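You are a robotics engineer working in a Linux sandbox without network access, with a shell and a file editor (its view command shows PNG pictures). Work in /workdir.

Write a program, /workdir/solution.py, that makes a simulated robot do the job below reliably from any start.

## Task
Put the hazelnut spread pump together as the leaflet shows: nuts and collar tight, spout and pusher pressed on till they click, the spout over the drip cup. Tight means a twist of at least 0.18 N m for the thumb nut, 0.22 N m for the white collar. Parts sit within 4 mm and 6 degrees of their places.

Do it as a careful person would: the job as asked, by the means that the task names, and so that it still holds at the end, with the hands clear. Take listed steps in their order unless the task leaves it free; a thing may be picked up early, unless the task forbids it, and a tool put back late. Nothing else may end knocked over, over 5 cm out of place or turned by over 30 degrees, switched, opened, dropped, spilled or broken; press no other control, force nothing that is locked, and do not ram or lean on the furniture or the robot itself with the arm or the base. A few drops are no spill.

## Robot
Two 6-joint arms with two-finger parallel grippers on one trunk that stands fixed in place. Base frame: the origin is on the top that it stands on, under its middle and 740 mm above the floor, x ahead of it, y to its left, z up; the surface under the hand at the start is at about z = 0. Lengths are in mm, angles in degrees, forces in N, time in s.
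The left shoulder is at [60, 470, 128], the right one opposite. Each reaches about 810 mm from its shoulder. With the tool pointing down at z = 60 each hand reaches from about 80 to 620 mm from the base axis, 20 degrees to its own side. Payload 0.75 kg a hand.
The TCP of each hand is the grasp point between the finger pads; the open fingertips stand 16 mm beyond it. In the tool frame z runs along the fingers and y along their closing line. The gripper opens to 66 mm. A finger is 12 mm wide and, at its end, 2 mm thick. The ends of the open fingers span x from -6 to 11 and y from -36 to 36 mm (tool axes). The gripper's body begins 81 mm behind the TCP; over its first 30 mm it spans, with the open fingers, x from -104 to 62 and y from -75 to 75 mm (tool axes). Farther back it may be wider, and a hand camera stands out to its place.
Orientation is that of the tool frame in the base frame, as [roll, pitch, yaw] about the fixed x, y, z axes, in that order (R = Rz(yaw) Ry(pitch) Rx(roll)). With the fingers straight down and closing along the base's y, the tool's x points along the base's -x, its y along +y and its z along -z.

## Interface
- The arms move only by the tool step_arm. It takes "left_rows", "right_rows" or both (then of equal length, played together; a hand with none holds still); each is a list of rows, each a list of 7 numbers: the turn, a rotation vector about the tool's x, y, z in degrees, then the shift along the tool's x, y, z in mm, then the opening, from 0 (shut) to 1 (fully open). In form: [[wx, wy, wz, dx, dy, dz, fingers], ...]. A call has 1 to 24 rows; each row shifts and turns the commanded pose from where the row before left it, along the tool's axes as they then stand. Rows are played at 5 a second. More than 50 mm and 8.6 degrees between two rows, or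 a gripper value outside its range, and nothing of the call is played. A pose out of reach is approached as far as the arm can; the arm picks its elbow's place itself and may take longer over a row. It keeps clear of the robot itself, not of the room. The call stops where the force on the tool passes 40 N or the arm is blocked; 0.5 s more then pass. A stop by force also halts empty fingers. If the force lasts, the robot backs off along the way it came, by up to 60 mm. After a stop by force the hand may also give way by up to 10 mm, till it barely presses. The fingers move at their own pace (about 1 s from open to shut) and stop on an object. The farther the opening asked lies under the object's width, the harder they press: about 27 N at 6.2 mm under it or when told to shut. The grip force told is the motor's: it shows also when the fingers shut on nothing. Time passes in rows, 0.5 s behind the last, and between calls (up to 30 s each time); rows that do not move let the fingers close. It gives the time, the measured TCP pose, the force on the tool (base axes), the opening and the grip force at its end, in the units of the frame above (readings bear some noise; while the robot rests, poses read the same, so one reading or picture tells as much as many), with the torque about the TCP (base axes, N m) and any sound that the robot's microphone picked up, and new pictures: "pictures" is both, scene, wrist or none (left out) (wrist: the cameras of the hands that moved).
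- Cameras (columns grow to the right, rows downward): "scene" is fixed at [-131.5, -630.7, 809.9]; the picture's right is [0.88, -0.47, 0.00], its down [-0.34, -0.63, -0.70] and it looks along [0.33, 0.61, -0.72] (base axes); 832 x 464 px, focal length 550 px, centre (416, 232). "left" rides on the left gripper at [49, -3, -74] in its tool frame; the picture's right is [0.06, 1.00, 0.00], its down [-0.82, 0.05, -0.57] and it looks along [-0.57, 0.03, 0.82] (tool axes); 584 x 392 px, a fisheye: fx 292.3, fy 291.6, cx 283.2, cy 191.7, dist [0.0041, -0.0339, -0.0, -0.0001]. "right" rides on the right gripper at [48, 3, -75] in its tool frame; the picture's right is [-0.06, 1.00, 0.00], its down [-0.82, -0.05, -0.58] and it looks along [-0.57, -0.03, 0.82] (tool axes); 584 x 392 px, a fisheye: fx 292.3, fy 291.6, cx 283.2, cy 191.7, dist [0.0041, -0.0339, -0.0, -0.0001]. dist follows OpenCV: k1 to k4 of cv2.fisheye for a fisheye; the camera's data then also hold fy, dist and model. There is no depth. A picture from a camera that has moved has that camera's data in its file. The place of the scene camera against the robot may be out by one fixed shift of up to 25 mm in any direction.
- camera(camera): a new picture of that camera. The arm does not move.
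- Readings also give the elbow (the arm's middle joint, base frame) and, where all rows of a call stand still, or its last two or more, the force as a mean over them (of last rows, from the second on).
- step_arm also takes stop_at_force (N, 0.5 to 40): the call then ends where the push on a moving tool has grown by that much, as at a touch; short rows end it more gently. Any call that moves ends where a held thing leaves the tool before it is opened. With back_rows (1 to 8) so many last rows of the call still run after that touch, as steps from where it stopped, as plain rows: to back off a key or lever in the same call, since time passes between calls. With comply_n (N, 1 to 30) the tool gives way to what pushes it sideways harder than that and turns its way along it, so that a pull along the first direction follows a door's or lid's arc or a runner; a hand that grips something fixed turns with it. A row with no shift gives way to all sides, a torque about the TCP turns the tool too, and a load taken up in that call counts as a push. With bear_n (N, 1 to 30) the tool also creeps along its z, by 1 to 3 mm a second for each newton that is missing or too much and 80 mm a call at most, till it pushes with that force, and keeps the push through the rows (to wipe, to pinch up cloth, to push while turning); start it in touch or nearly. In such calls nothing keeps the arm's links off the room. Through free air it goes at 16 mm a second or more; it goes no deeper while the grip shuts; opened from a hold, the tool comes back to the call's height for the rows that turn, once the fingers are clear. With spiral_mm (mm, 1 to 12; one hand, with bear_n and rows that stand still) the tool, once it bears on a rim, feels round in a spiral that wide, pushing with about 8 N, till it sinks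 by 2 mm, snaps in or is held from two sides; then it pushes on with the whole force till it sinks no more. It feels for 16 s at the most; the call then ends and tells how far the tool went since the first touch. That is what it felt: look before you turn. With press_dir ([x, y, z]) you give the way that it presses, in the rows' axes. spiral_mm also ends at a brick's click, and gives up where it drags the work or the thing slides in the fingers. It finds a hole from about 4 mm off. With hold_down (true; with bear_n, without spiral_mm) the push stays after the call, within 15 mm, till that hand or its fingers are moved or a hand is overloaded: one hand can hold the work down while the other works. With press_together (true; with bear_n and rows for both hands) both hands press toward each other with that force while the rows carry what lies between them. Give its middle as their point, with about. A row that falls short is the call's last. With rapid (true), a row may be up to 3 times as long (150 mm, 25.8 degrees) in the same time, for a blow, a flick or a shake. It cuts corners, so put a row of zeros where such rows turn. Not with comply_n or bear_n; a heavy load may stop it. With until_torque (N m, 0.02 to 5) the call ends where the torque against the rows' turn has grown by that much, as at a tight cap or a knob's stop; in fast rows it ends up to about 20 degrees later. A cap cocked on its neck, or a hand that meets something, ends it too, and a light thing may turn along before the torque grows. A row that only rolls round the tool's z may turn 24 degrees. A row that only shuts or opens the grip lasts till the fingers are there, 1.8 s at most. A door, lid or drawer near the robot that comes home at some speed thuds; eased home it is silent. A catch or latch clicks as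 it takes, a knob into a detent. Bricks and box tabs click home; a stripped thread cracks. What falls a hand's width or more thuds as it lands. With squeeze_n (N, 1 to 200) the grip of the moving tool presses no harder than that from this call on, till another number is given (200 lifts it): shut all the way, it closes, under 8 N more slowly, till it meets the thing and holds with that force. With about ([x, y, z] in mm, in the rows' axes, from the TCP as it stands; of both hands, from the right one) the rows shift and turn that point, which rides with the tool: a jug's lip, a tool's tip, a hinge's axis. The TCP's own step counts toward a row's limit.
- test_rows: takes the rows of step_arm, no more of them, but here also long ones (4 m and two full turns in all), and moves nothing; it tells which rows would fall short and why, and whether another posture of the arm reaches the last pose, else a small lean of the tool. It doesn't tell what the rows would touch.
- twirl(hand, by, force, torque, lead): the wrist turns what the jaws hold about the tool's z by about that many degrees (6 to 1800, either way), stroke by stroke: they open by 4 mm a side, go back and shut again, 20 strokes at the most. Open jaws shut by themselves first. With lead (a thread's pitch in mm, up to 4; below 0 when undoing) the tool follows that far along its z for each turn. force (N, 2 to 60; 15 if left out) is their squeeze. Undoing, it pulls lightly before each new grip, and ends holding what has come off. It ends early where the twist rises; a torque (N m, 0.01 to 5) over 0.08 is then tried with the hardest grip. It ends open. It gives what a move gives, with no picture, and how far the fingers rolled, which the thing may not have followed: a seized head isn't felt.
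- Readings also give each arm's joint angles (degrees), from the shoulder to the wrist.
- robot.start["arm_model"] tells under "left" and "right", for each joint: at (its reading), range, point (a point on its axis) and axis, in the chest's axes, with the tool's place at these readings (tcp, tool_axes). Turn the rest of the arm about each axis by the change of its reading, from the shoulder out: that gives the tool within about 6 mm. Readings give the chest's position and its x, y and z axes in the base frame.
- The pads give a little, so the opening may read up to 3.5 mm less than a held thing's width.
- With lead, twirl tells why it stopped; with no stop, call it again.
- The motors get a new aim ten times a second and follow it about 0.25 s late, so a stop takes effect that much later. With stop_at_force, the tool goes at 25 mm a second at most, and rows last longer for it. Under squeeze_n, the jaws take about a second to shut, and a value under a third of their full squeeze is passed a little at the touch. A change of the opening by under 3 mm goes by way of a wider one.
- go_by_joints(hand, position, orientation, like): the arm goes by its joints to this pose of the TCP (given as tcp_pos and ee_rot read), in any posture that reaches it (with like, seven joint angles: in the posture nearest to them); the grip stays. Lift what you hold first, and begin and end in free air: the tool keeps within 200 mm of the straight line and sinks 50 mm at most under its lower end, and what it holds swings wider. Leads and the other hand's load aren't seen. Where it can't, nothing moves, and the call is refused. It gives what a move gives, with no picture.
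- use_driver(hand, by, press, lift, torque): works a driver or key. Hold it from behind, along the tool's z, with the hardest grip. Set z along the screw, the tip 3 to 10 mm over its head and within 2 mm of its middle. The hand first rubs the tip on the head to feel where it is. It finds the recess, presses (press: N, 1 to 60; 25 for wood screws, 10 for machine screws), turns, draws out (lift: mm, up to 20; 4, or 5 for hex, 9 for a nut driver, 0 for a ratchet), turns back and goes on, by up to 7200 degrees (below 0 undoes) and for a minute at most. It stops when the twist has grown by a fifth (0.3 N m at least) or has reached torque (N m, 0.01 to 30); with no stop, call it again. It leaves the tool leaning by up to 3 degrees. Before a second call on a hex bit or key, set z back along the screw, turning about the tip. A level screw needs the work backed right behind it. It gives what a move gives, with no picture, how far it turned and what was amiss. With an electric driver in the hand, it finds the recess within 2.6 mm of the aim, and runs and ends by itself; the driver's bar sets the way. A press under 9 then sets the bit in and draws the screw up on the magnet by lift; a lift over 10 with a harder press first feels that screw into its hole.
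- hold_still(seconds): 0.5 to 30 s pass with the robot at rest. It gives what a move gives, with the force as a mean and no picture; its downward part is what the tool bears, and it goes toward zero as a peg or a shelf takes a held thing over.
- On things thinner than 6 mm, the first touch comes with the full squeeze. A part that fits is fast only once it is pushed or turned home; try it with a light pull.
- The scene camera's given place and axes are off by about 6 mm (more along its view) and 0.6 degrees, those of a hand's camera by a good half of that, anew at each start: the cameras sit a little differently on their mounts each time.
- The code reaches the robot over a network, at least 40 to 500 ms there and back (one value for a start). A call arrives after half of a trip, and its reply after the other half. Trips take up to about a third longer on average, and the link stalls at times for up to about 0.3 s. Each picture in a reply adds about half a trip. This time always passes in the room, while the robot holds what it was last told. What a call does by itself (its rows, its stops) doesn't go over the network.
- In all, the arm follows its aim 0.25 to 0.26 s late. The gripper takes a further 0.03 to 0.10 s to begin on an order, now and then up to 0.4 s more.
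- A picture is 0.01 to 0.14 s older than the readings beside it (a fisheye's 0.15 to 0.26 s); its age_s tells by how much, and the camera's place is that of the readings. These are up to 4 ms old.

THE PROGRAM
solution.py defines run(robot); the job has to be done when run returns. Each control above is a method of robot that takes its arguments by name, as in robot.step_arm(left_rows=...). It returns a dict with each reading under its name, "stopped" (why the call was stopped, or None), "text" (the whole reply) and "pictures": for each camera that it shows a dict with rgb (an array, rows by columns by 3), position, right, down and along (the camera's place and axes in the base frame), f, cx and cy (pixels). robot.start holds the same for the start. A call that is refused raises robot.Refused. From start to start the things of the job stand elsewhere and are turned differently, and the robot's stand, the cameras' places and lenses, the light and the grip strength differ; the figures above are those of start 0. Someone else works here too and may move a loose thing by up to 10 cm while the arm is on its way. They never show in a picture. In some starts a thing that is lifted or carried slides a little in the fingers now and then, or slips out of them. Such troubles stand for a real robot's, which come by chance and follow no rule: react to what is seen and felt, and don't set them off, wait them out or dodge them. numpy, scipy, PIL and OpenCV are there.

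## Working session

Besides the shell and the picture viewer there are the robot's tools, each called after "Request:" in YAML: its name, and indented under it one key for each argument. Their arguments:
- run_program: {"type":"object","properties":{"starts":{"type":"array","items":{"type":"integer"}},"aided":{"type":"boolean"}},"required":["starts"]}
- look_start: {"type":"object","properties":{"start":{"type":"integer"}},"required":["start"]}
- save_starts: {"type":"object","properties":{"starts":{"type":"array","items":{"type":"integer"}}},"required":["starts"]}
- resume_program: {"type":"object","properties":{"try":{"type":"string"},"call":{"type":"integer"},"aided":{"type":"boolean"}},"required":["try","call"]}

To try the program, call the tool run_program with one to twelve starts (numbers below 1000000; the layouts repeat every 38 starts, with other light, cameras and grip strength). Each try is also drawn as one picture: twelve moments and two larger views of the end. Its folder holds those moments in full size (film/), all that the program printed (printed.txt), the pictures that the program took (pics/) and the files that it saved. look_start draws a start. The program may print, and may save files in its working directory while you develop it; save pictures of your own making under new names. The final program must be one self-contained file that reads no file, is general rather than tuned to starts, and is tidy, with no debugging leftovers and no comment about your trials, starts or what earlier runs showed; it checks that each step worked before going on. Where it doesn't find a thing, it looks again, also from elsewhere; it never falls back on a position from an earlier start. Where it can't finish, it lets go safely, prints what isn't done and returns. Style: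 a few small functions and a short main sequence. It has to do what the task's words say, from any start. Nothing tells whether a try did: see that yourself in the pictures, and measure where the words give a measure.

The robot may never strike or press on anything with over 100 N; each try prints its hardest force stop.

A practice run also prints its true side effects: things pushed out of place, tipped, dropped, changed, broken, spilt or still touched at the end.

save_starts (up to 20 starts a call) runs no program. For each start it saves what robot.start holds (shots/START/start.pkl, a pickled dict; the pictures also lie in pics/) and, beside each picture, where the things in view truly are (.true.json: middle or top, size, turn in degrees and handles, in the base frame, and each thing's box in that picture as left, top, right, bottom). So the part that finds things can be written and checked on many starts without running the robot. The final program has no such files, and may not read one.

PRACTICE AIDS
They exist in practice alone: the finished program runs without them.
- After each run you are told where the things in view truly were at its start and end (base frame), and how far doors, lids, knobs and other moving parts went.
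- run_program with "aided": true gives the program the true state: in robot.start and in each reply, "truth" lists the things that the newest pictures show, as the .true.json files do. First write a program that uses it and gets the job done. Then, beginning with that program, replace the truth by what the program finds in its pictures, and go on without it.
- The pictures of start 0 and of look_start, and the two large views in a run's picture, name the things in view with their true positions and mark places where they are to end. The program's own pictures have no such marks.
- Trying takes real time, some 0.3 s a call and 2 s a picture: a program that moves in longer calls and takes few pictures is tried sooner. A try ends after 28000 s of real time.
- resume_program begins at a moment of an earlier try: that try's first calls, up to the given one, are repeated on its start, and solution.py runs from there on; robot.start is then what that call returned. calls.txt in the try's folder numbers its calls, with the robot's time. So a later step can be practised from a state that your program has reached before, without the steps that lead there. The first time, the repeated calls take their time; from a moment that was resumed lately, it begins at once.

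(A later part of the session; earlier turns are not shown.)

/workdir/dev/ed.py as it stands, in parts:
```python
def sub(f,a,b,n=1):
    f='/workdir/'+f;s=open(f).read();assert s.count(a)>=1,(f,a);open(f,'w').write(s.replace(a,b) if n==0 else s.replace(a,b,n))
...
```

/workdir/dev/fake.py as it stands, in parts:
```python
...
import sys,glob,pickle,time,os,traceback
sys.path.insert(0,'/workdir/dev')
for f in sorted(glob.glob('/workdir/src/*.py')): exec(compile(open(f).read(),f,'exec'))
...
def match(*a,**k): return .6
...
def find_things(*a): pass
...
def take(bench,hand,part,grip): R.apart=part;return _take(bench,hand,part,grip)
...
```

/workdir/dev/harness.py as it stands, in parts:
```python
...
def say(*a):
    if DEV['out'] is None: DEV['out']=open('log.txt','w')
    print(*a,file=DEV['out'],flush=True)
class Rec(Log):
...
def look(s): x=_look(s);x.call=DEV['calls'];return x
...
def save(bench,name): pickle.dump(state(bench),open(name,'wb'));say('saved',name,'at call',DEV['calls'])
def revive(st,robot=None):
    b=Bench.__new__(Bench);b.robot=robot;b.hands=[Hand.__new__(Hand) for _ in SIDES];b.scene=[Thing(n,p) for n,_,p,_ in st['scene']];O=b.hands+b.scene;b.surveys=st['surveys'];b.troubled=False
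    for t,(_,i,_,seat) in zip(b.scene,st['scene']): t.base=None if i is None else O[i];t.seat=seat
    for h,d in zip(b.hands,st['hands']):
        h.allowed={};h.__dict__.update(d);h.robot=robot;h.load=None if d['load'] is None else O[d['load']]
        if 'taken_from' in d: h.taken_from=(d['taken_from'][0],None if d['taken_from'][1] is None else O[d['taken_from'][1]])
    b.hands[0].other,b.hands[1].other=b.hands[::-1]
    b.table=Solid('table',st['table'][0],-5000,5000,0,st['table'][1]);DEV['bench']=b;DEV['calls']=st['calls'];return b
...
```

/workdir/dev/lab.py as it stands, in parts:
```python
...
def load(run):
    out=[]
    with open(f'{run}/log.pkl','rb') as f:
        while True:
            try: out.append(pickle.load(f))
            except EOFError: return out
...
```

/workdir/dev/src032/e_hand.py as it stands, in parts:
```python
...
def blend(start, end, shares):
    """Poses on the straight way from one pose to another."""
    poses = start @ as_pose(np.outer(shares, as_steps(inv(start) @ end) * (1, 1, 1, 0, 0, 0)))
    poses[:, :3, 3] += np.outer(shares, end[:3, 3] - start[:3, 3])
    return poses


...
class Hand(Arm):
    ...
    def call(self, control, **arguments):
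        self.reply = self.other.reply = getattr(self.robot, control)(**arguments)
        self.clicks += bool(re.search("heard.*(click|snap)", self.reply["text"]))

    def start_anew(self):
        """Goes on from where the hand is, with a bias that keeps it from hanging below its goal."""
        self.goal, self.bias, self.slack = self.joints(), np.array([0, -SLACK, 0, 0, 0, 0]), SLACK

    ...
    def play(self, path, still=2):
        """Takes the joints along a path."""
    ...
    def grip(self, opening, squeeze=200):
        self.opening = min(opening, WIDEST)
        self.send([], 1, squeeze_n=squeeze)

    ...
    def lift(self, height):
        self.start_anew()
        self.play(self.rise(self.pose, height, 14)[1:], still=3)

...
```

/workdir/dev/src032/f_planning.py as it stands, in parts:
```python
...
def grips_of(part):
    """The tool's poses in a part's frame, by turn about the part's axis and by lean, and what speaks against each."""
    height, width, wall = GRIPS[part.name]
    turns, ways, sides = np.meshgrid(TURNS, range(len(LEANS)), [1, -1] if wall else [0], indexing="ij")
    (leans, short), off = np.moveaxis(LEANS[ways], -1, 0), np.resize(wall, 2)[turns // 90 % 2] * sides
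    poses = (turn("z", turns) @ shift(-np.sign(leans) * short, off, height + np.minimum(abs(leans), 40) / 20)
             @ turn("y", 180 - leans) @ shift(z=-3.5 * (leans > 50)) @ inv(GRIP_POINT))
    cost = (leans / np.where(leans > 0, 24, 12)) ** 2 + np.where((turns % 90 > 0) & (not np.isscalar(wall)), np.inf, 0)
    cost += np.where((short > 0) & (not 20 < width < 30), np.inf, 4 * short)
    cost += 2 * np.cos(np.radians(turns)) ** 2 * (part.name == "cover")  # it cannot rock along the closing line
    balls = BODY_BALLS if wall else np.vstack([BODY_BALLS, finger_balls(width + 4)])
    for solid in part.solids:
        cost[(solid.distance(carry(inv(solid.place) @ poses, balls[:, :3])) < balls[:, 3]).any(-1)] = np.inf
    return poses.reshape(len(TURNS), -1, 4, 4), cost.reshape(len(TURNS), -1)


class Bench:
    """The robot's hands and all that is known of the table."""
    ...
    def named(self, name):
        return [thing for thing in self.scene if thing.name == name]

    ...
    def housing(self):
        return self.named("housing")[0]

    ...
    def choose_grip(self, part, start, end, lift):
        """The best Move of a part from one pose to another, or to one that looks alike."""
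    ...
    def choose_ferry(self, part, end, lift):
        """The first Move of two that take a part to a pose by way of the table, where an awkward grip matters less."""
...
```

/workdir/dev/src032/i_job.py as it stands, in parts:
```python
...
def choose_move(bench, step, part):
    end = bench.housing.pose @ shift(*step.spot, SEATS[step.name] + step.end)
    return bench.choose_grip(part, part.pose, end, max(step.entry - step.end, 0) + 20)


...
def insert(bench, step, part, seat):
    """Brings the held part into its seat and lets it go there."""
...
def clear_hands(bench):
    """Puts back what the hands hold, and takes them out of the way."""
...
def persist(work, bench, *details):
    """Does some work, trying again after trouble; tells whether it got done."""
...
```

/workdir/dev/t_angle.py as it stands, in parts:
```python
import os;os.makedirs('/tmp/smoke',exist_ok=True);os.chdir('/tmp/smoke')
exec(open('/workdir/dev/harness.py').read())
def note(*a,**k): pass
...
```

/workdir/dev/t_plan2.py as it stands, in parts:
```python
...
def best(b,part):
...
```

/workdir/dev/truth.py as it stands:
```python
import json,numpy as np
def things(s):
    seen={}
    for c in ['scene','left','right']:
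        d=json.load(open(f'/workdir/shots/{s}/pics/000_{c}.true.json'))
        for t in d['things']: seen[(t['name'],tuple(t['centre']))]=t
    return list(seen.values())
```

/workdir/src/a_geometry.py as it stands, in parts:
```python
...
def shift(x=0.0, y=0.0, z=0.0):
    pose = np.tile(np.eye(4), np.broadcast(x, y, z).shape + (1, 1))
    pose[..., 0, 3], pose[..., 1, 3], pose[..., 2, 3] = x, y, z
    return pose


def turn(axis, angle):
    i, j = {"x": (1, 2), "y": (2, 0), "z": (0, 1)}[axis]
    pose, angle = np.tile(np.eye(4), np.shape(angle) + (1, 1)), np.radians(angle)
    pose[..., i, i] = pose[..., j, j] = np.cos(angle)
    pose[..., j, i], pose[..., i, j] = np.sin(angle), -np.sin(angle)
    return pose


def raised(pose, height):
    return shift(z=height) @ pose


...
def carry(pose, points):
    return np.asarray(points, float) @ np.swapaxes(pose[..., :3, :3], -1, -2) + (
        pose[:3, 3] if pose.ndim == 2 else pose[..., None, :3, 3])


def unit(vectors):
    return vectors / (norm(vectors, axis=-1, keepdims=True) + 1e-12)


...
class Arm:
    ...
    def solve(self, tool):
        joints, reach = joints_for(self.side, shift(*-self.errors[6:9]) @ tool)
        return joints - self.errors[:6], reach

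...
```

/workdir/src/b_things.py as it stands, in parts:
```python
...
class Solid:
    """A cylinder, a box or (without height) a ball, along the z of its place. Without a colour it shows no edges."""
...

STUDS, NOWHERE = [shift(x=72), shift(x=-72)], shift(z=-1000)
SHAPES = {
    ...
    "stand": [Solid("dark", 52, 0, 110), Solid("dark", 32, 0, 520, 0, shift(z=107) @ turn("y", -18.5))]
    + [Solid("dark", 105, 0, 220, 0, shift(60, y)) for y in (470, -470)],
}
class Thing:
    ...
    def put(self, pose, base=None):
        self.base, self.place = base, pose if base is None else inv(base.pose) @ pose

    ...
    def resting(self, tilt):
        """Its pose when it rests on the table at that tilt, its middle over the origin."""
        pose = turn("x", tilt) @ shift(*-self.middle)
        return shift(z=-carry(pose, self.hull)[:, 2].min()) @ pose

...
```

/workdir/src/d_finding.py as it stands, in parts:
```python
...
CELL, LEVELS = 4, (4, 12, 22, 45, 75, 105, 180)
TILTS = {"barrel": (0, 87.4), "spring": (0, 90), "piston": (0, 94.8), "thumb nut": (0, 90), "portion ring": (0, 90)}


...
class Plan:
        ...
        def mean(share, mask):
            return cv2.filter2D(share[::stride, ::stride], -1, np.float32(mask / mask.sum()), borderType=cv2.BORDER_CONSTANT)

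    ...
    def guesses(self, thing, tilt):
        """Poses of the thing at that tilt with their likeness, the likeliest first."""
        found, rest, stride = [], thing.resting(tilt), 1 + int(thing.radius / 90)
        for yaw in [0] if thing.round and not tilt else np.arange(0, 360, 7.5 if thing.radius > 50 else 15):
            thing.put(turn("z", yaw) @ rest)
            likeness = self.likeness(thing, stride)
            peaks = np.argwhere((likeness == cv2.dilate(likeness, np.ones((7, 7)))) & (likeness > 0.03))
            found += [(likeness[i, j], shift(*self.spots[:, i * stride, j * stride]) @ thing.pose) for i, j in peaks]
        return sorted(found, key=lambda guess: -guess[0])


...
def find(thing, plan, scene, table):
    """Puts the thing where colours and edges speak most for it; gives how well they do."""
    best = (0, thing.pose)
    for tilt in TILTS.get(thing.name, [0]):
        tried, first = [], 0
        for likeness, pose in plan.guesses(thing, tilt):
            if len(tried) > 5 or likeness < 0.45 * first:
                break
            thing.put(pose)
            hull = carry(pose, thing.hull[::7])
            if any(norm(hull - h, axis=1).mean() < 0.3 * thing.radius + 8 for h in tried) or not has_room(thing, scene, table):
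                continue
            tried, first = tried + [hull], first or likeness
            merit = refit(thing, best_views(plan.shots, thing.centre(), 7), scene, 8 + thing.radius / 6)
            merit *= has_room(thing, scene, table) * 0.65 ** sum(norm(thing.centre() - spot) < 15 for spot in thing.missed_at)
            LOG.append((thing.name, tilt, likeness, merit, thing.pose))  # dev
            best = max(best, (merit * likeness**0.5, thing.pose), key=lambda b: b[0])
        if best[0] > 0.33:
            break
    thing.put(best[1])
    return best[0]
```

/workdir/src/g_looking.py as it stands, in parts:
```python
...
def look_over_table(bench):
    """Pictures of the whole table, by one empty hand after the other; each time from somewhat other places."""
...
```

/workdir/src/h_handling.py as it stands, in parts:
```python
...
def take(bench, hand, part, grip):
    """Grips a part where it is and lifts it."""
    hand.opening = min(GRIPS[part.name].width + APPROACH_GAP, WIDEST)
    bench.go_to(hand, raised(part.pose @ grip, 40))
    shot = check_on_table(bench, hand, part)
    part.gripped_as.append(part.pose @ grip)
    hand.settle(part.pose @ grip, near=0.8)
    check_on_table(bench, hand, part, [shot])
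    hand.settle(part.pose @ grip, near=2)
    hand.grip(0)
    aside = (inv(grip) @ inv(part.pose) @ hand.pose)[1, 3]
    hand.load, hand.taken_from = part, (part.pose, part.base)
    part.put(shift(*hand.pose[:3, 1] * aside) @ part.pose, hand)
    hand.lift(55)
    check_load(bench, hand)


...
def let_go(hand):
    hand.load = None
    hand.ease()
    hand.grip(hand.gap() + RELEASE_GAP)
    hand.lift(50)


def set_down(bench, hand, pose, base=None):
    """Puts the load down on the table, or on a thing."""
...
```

View /tmp/a.png

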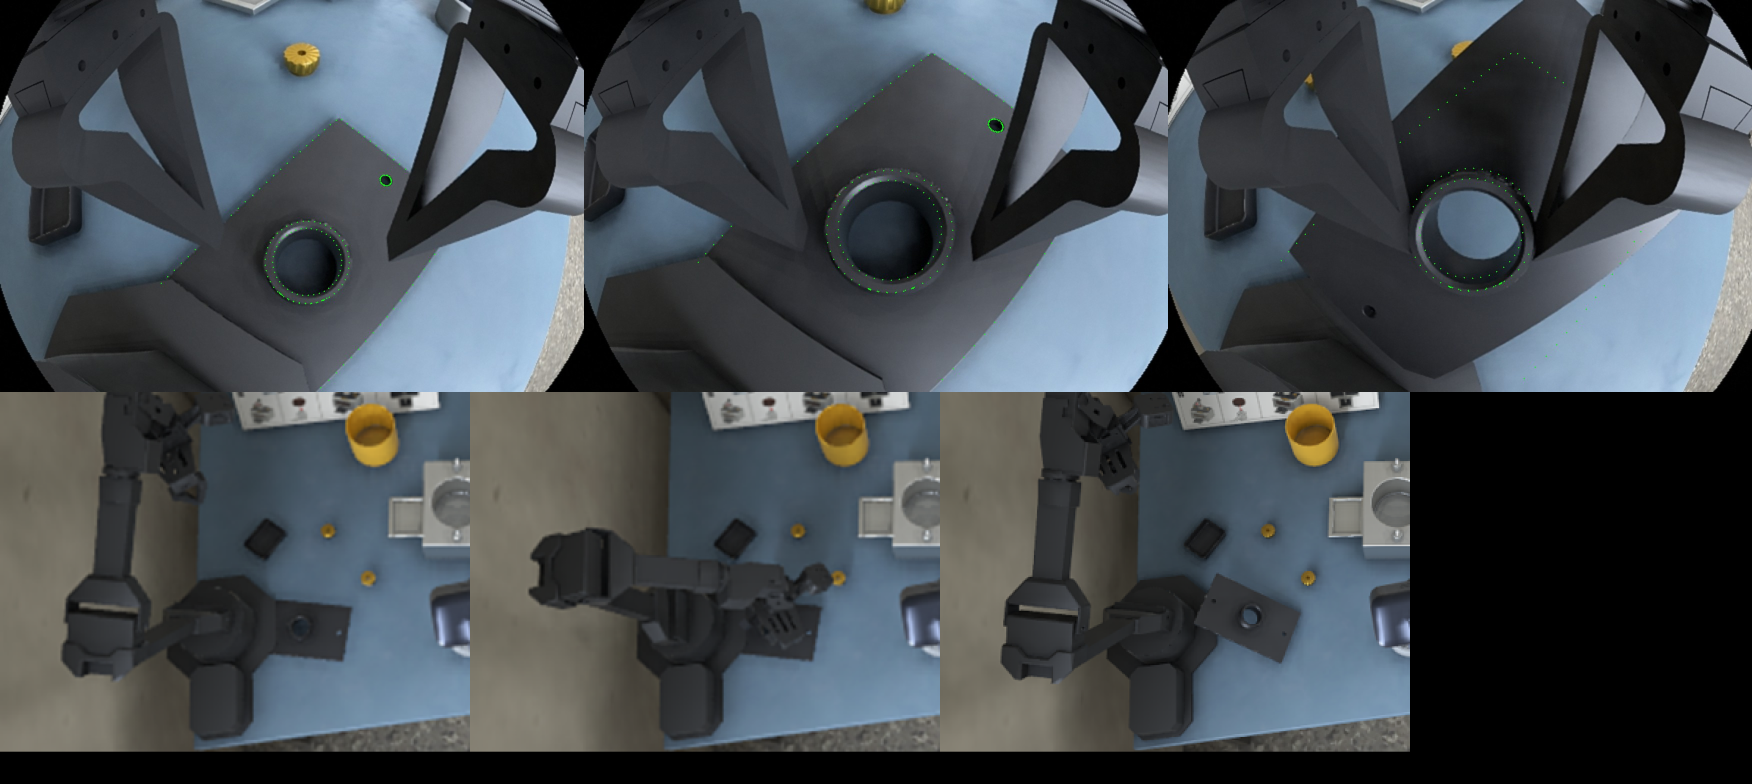

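```bash
cd /workdir && cat > /tmp/e3.py <<'EOF'
import sys; sys.path.insert(0,'/workdir/dev')
from ed import *
sub('src/d_finding.py','''TILTS = {"barrel": (0, 87.4), "spring": (0, 90), "piston": (0, 94.8), "thumb nut": (0, 90), "portion ring": (0, 90)}
''','''LYING = {name: [turn("x", 90)] for name in ("liner", "thumb nut", "spring", "collar", "portion ring")} | {
    "barrel": [turn("x", 87.4)], "piston": [turn("x", 94.8)], "spout": turn("x", 4.8) @ turn("y", [90, -90])}
''')
sub('src/b_things.py','''        """Its pose when it rests on the table at that tilt, its middle over the origin."""
        pose = turn("x", tilt) @ shift(*-self.middle)''','''        """Its pose when it rests on the table with that tilt, its middle over the origin."""
        pose = tilt @ shift(*-self.middle)''')
sub('src/d_finding.py','''"""Poses of the thing at that tilt with''','''"""Poses of the thing with that tilt and''')
sub('src/d_finding.py','if thing.round and not tilt else','if thing.round and tilt[2, 2] == 1 else')
sub('src/d_finding.py','for tilt in TILTS.get(thing.name, [0]):','for tilt in [np.eye(4), *LYING.get(thing.name, [])]:')
sub('src/d_finding.py','''        if best[0] > 0.33:
            break
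''','''        if best[0] > 0.33 and tilt[2, 2] == 1:
            break
''')
sub('src/f_planning.py','''    poses = (turn("z", turns) @ shift(-np.sign(leans) * short, off, height + np.minimum(abs(leans), 40) / 20)
''','''    heights = np.minimum(height + np.minimum(abs(leans), 40) / 20, np.where(leans > 50, part.hull[:, 2].max() - 4, np.inf))
    poses = (turn("z", turns) @ shift(-np.sign(leans) * short, off, heights)
''')
sub('src/h_handling.py','''    hand.load, hand.taken_from = part, (part.pose, part.base)
    part.put(shift(*hand.pose[:3, 1] * aside) @ part.pose, hand)
    hand.lift(55)
''','''    out = (carry(part.pose, part.hull) - hand.shoulder) * (1, 1, 0)
    clear = shift(*unit(out.mean(0)) * max(FOOT - norm(out, axis=1).min(), 0))
    hand.load, hand.taken_from = part, (clear @ part.pose, part.base)
    part.put(shift(*hand.pose[:3, 1] * aside) @ part.pose, hand)
    if norm(clear[:3, 3]) > 10:  # it reaches under the arm's own foot
        hand.start_anew()
        hand.play(hand.solve(blend(raised(hand.pose, 3), raised(clear @ hand.pose, 5), np.linspace(0, 1, 8)))[0])
    hand.lift(55)
''')
sub('src/b_things.py','STUDS, NOWHERE = [shift(x=72), shift(x=-72)], shift(z=-1000)','STUDS, NOWHERE, FOOT = [shift(x=72), shift(x=-72)], shift(z=-1000), 105')
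sub('src/b_things.py','Solid("dark", 105, 0, 220','Solid("dark", FOOT, 0, 220')
EOF
python3 /tmp/e3.py; grep -n "TILTS\|resting(" src/*.py dev/fake.py dev/common.py; cat dev/common.py | head -40; sed -n 1,200p dev/fake.py | head -70
```

```text
src/b_things.py:141:    def resting(self, tilt):
src/d_finding.py:141:        found, rest, stride = [], thing.resting(tilt), 1 + int(thing.radius / 90)
dev/fake.py:84:    if t['tilt']>20: th.put(shift(*t['centre'][:2])@turn('z',t['yaw'])@th.resting(TILTS[th.name][1]))
NAMES={'pump housing':'housing','yellow liner':'liner','pump cover':'cover','white barrel':'barrel','valve ball':'ball','return spring':'spring','blue piston':'piston','red portion ring':'portion ring','drip cup':'drip cup','thumb nut':'thumb nut','white collar':'collar','steel spout':'spout','brown pusher':'pusher','draining block':'block','pump leaflet':'leaflet'}
def true_pose(t):
    n=NAMES[t['name']];M=shift(*t['centre'][:2],t['foot_top_z'][0])@turn('z',t['yaw'])
    if n=='housing': M=M@shift(y=37)
    if n=='spout': M=M@shift(y=48)
    return M
def draw(shot,things,scene,z=2,crop=None):
    im=cv2.resize(shot.rgb[...,::-1],None,fx=z,fy=z,interpolation=cv2.INTER_CUBIC)
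    if things:
        o,p,u,n,w=shot.outline(things,scene)
        for a in np.round((u+.5)*z-.5).astype(int): cv2.circle(im,tuple(map(int,a)),1 if z>1 else 0,(0,255,0),-1)
    if crop is not None:
        c=(shot.pixels(carry(inv(shot.camera()),crop[0]))*z).astype(int);h=crop[1]//2
        im=np.pad(im,((h,h),(h,h),(0,0)));c=np.clip(c,0,np.array(im.shape[1::-1])-2*h);im=im[c[1]:c[1]+2*h,c[0]:c[0]+2*h]
    return im[::-1,::-1].copy()
"""A stand-in robot with sticking joints and simple contacts, and perfect sight: for the logic alone."""
import sys,glob,pickle,time,os,traceback
sys.path.insert(0,'/workdir/dev')
for f in sorted(glob.glob('/workdir/src/*.py')): exec(compile(open(f).read(),f,'exec'))
exec(open('/workdir/dev/common.py').read())
from truth import things as truths0
np.set_printoptions(precision=1,suppress=True,linewidth=200)
FR=float(os.environ.get('FR',1));ROOM=os.environ.get('ROOM','');VERB=os.environ.get('V','');NOTES=[];LOG=[]
def note(*a,**k):
    a=[round(float(x),2) if isinstance(x,(float,np.floating)) else x for x in a];NOTES.append(a)
    if VERB=='2' or VERB and not k.get('quiet'): print(f'[{R.calls} {R.t:.0f}]',*a)
def truths(s):
    f=f'/workdir/dev/cache/layout{s}.pkl'
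    return pickle.load(open(f,'rb')) if os.path.exists(f) else truths0(s)
class Fake:
    class Refused(Exception): pass
    def __init__(s,n):
        s.start=pickle.load(open(f'/workdir/shots/{n}/start.pkl','rb'));s.rng=np.random.default_rng(n);s.t=0;s.calls=0;s.pics=0;s.bench=None;s.turned={};s.room=[]
        s.q={};s.aim={};s.gap={h:66. for h in SIDES};s.F={h:0 for h in SIDES};s.tw={h:0 for h in SIDES};s.clicked=set();s.held={h:None for h in SIDES}
        for h in SIDES: s.q[h]=np.delete(s.start[h+'_joint angles'],2).astype(float);s.aim[h]=links(SIDES[h],s.q[h])[2]
    def follow(s,h):
        qa,reach=joints_for(SIDES[h],s.aim[h]);assert reach<605.5,reach
        assert (qa>JOINT_RANGE[:,0]-4).all() and (qa<JOINT_RANGE[:,1]+1).all(),qa
        r=np.hypot(*(s.aim[h][:2,3]-(60,470*SIDES[h])));w=(.4+.0019*r)*FR;lo=np.array([-.2,0.2,-.3,-.25,-.3,-.4]);hi=np.array([.2,2*w,.9*FR,.25,.3,.4]);q0=s.q[h]
        n=abs(s.rng.normal(0,1,6))*[.04,.15,.15,.1,.12,.12];s.text=''
        def move(a): return np.where(q0<a+lo,a+lo+n,np.where(q0>a+hi,a+hi-n,q0))
        q=move(qa);s.F[h]=0
        hand=[x for x in s.bench.hands if x.name==h][0] if s.bench else None
        if hand and hand.load:
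            part=hand.load;P=links(SIDES[h],q)[2]@part.place;H=s.bench.housing.pose;loc=carry(inv(H),P[:3,3]);floor=P[2,3]-carry(P,part.hull)[:,2].min()+(27 if part.name=='ball' else 0);soft=0
            for st in STEPS:
                if st.name==part.name and norm(loc[:2]-st.spot)<10: floor=SEATS[st.name]+(st.end if st.name in THREADS else 3 if st.name in CLICKING and part not in s.clicked else 0);soft=st.name in CLICKING
            def z(q): return (links(SIDES[h],q)[2]@part.place)[...,2,3]
            if P[2,3]<floor:
                lev=(z(q)-z(q+np.eye(6)))/np.radians(1000);a,b=0,60
                for _ in range(14):
                    F=(a+b)/2;q=move(qa-F*lev/STIFFNESS);a,b=(F,b) if z(q)<floor-soft*np.clip(2*(F-3),0,13) else (a,F)
                s.F[h]=F
                if soft and F>14 and part not in s.clicked: s.clicked.add(part);s.text='heard: snap'
        s.q[h]=q;s.down=3.3 if (q-qa)[2]<.1 or (q-qa)[1]<.5 else -3
        if hand and s.bench.table and 'ball' in [t.name for t in s.bench.scene] and s.calls%1==0 and not hand.load and ROOM:
            s.room.append((s.bench.clearance(hand,q[None],s.gap[h],s.apart)[0],s.calls,s.apart and s.apart.name,False))
    apart=None
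    def reply(s,stopped=None):
        r=dict(stopped=stopped,text=getattr(s,'text',''),time=s.t);s.calls+=1;s.t+=.25
        for h in SIDES:
            P=links(SIDES[h],s.q[h])[2];r[h+'_tcp_pos']=np.round(P[:3,3],1);r[h+'_ee_rot']=np.round(Rotation.from_matrix(P[:3,:3]).as_euler('xyz',degrees=True),1)
            r[h+'_ft_force']=[0,0,getattr(s,'down',0)+s.F[h]];r[h+'_ft_torque']=-P[:3,2]*(s.tw[h]+s.rng.normal(0,.02));r[h+'_finger_gap']=s.gap[h];r[h+'_joint angles']=np.insert(s.q[h],2,0)
        return r
    def step_arm(s,until_torque=None,squeeze_n=None,**kw):
        (k,rows),=kw.items();h=k[:-5];assert 1<=len(rows)<=24;said=''
        for row in rows:
            pure=row[0]==row[1]==0 and not any(row[3:6]);assert norm(row[:3])<=(24 if pure else 8.6) and norm(row[3:6])<=50 and 0<=row[6]<=1,row
            s.t+=.2;s.aim[h]=s.aim[h]@as_pose(row[:6]);s.follow(h);said+=s.text;g=row[6]*66
            if g==0 and s.held[h] is None:
                p=carry(links(SIDES[h],s.q[h])[2],GRIP_POINT[:3,3]);c=[t for t in s.bench.scene if t.name in GRIPS]
                s.held[h]=min(c,key=lambda t:abs(norm(carry(t.pose,(0,0,GRIPS[t.name].height))-p)-np.mean(GRIPS[t.name].wall)*(t is s.apart))+20*(t is not s.apart))
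            if g>0: s.held[h]=None;s.tw[h]=0
            g=GRIPS[s.held[h].name].width if s.held[h] else g
            if not any(row[:6]): s.t+=abs(g-s.gap[h])/66
            s.gap[h]=g;p=s.held[h]
            if p and p.name in THREADS and p.base is s.bench.housing:
                full=2210 if p.name!='collar' else 735;s.turned[p]=min(s.turned.get(p,0)+row[2],full+35);s.tw[h]=.09+max(s.turned[p]-full,0)*(.015 if p.name!='collar' else .1)
                if until_torque and s.tw[h]>.09+until_torque:
                    for x in SIDES: s.aim[x]=links(SIDES[x],s.q[x])[2]
                    s.t+=.75;return s.reply('torque')
        s.t+=.5;s.text=said;return s.reply()
    def go_by_joints(s,hand,position,orientation,like):
        s.aim[hand]=shift(*position);s.aim[hand][:3,:3]=Rotation.from_euler('xyz',orientation,degrees=True).as_matrix();s.follow(hand);s.t+=.5;return s.reply()
    def test_rows(s,**kw):
```

```bash
cd /workdir && sed -i 's/th.resting(TILTS\[th.name\]\[1\])/th.resting(LYING[th.name][0])/' dev/fake.py && cat >> dev/harness.py <<'EOF'
def drop_test(robot,cap):
    robot=Rec(robot);DEV['cap']=cap;DEV['bench']=b=Bench(robot);out=[]
    def ends(st): return b.housing.pose@shift(*st.spot,SEATS[st.name]+st.end),max(st.entry-st.end,0)+20
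    def drop(b,st):
        if b.troubled: clear_hands(b);return
        part=b.named(st.name)[-1 if st.spot[0]<0 else 0];m=choose_move(b,st,part)
        if m.cost>5.5: m=min(m,b.choose_grip(part,part.pose,part.pose,45),key=lambda m:m.cost)
        if m.hand is None: return
        note('== drop',st.name,m.cost);h=m.hand;take(b,h,part,m.grip);h.load=None;part.put(NOWHERE)
        h.grip(h.gap()+4);h.call('hold_still',seconds=1);let_go(h)
    def right(b,st,part):
        if b.troubled: clear_hands(b);return
        f=b.choose_ferry(part,*ends(st));note('== right',st.name,f.cost,f.hand and np.degrees(np.arcsin(-f.grip[2,0])),'direct',choose_move(b,st,part).cost,things=[part])
        if f.hand is None: out.append(st.name[:4]+' nohand');return
        take(b,f.hand,part,f.grip);set_down(b,f.hand,f.end);x=f.hand.look();note('  after',match(part,[x],b.scene),shot=x,things=[part]);out.append(st.name[:4]+' set')
    try:
        assert persist(survey,b);save(b,'survey.pkl')
        for st in STEPS[::-1]: persist(drop,b,st)
        clear_hands(b);save(b,'dropped.pkl');find_things(b,look_over_table(b));save(b,'found.pkl')
        for st in STEPS:
            part=b.named(st.name)[-1 if st.spot[0]<0 else 0]
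            if part.pose[2,2]<.5 and st.name!='ball': persist(right,b,st,part)
        persist(clear_hands,b)
    except TimeUp: out.append('TIME UP')
    except Exception: say(traceback.format_exc());out.append('CRASH '+traceback.format_exc()[-300:])
    print(' | '.join(out),f"| sim {DEV['t']:.0f}")
EOF
cat > solution.py <<'EOF'
exec(open('/workdir/dev/harness.py').read())
ATTEMPTS=2
def run(robot): drop_test(robot,1000)
EOF
cd dev && OMP_NUM_THREADS=1 timeout 200 python3 fake.py 19 2>&1 | tail -5 | cut -c1-450; cat > t_lying.py <<'EOF'
exec(open('/workdir/dev/harness.py').read())
def note(*a,**k): pass
class R:
    def test_rows(s,**k): return dict(text='ok')
b=revive(pickle.load(open('/workdir/runs/033_start127/step10.pkl','rb')),R())
for st in STEPS:
    if st.name not in LYING or st.spot[0]<0: continue
    part=b.named(st.name)[0];old=part.base,part.place;res=[]
    for spot in [(300,-250),(450,250),(200,200),(520,-300)]:
        for yaw in (0,70,140,210,280):
            part.put(shift(*spot)@turn('z',yaw)@part.resting(LYING[st.name][0]));f=b.choose_ferry(part,b.housing.pose@shift(*st.spot,230),20)
            res.append(f"{f.cost:.0f}/{np.degrees(np.arcsin(-f.grip[2,0])):.0f}" if f.hand else '-')
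    part.base,part.place=old;print(st.name,' '.join(res),flush=True)
EOF
OMP_NUM_THREADS=1 timeout 380 python3 t_lying.py
```

```text
19 T 1317 calls 695 pics 143 asked 2 cpu 47 settle 2.9/6 room [] | drip 1.7l0 70s | line 1.2l0 64s | cove 1.1l0 61s | thum 0.8l0 sl-150:150/0 178s | thum 1.0l8 sl-150:150/0 172s | barr 1.0r16 74s | ball 1.8r0 48s | spri 19.2r90 64s | pist 0.7r8 67s | coll 1.1r0 sl-150:150/0 141s | port 1.6r8 68s | spou 1.4r8 97s | push 1.0r8 104s
liner 7/32 7/40 8/48 7/40 7/32 10/60 11/75 6/32 7/32 7/32 6/32 6/32 6/32 10/60 6/32 7/32 11/75 11/75 7/40 8/40
```

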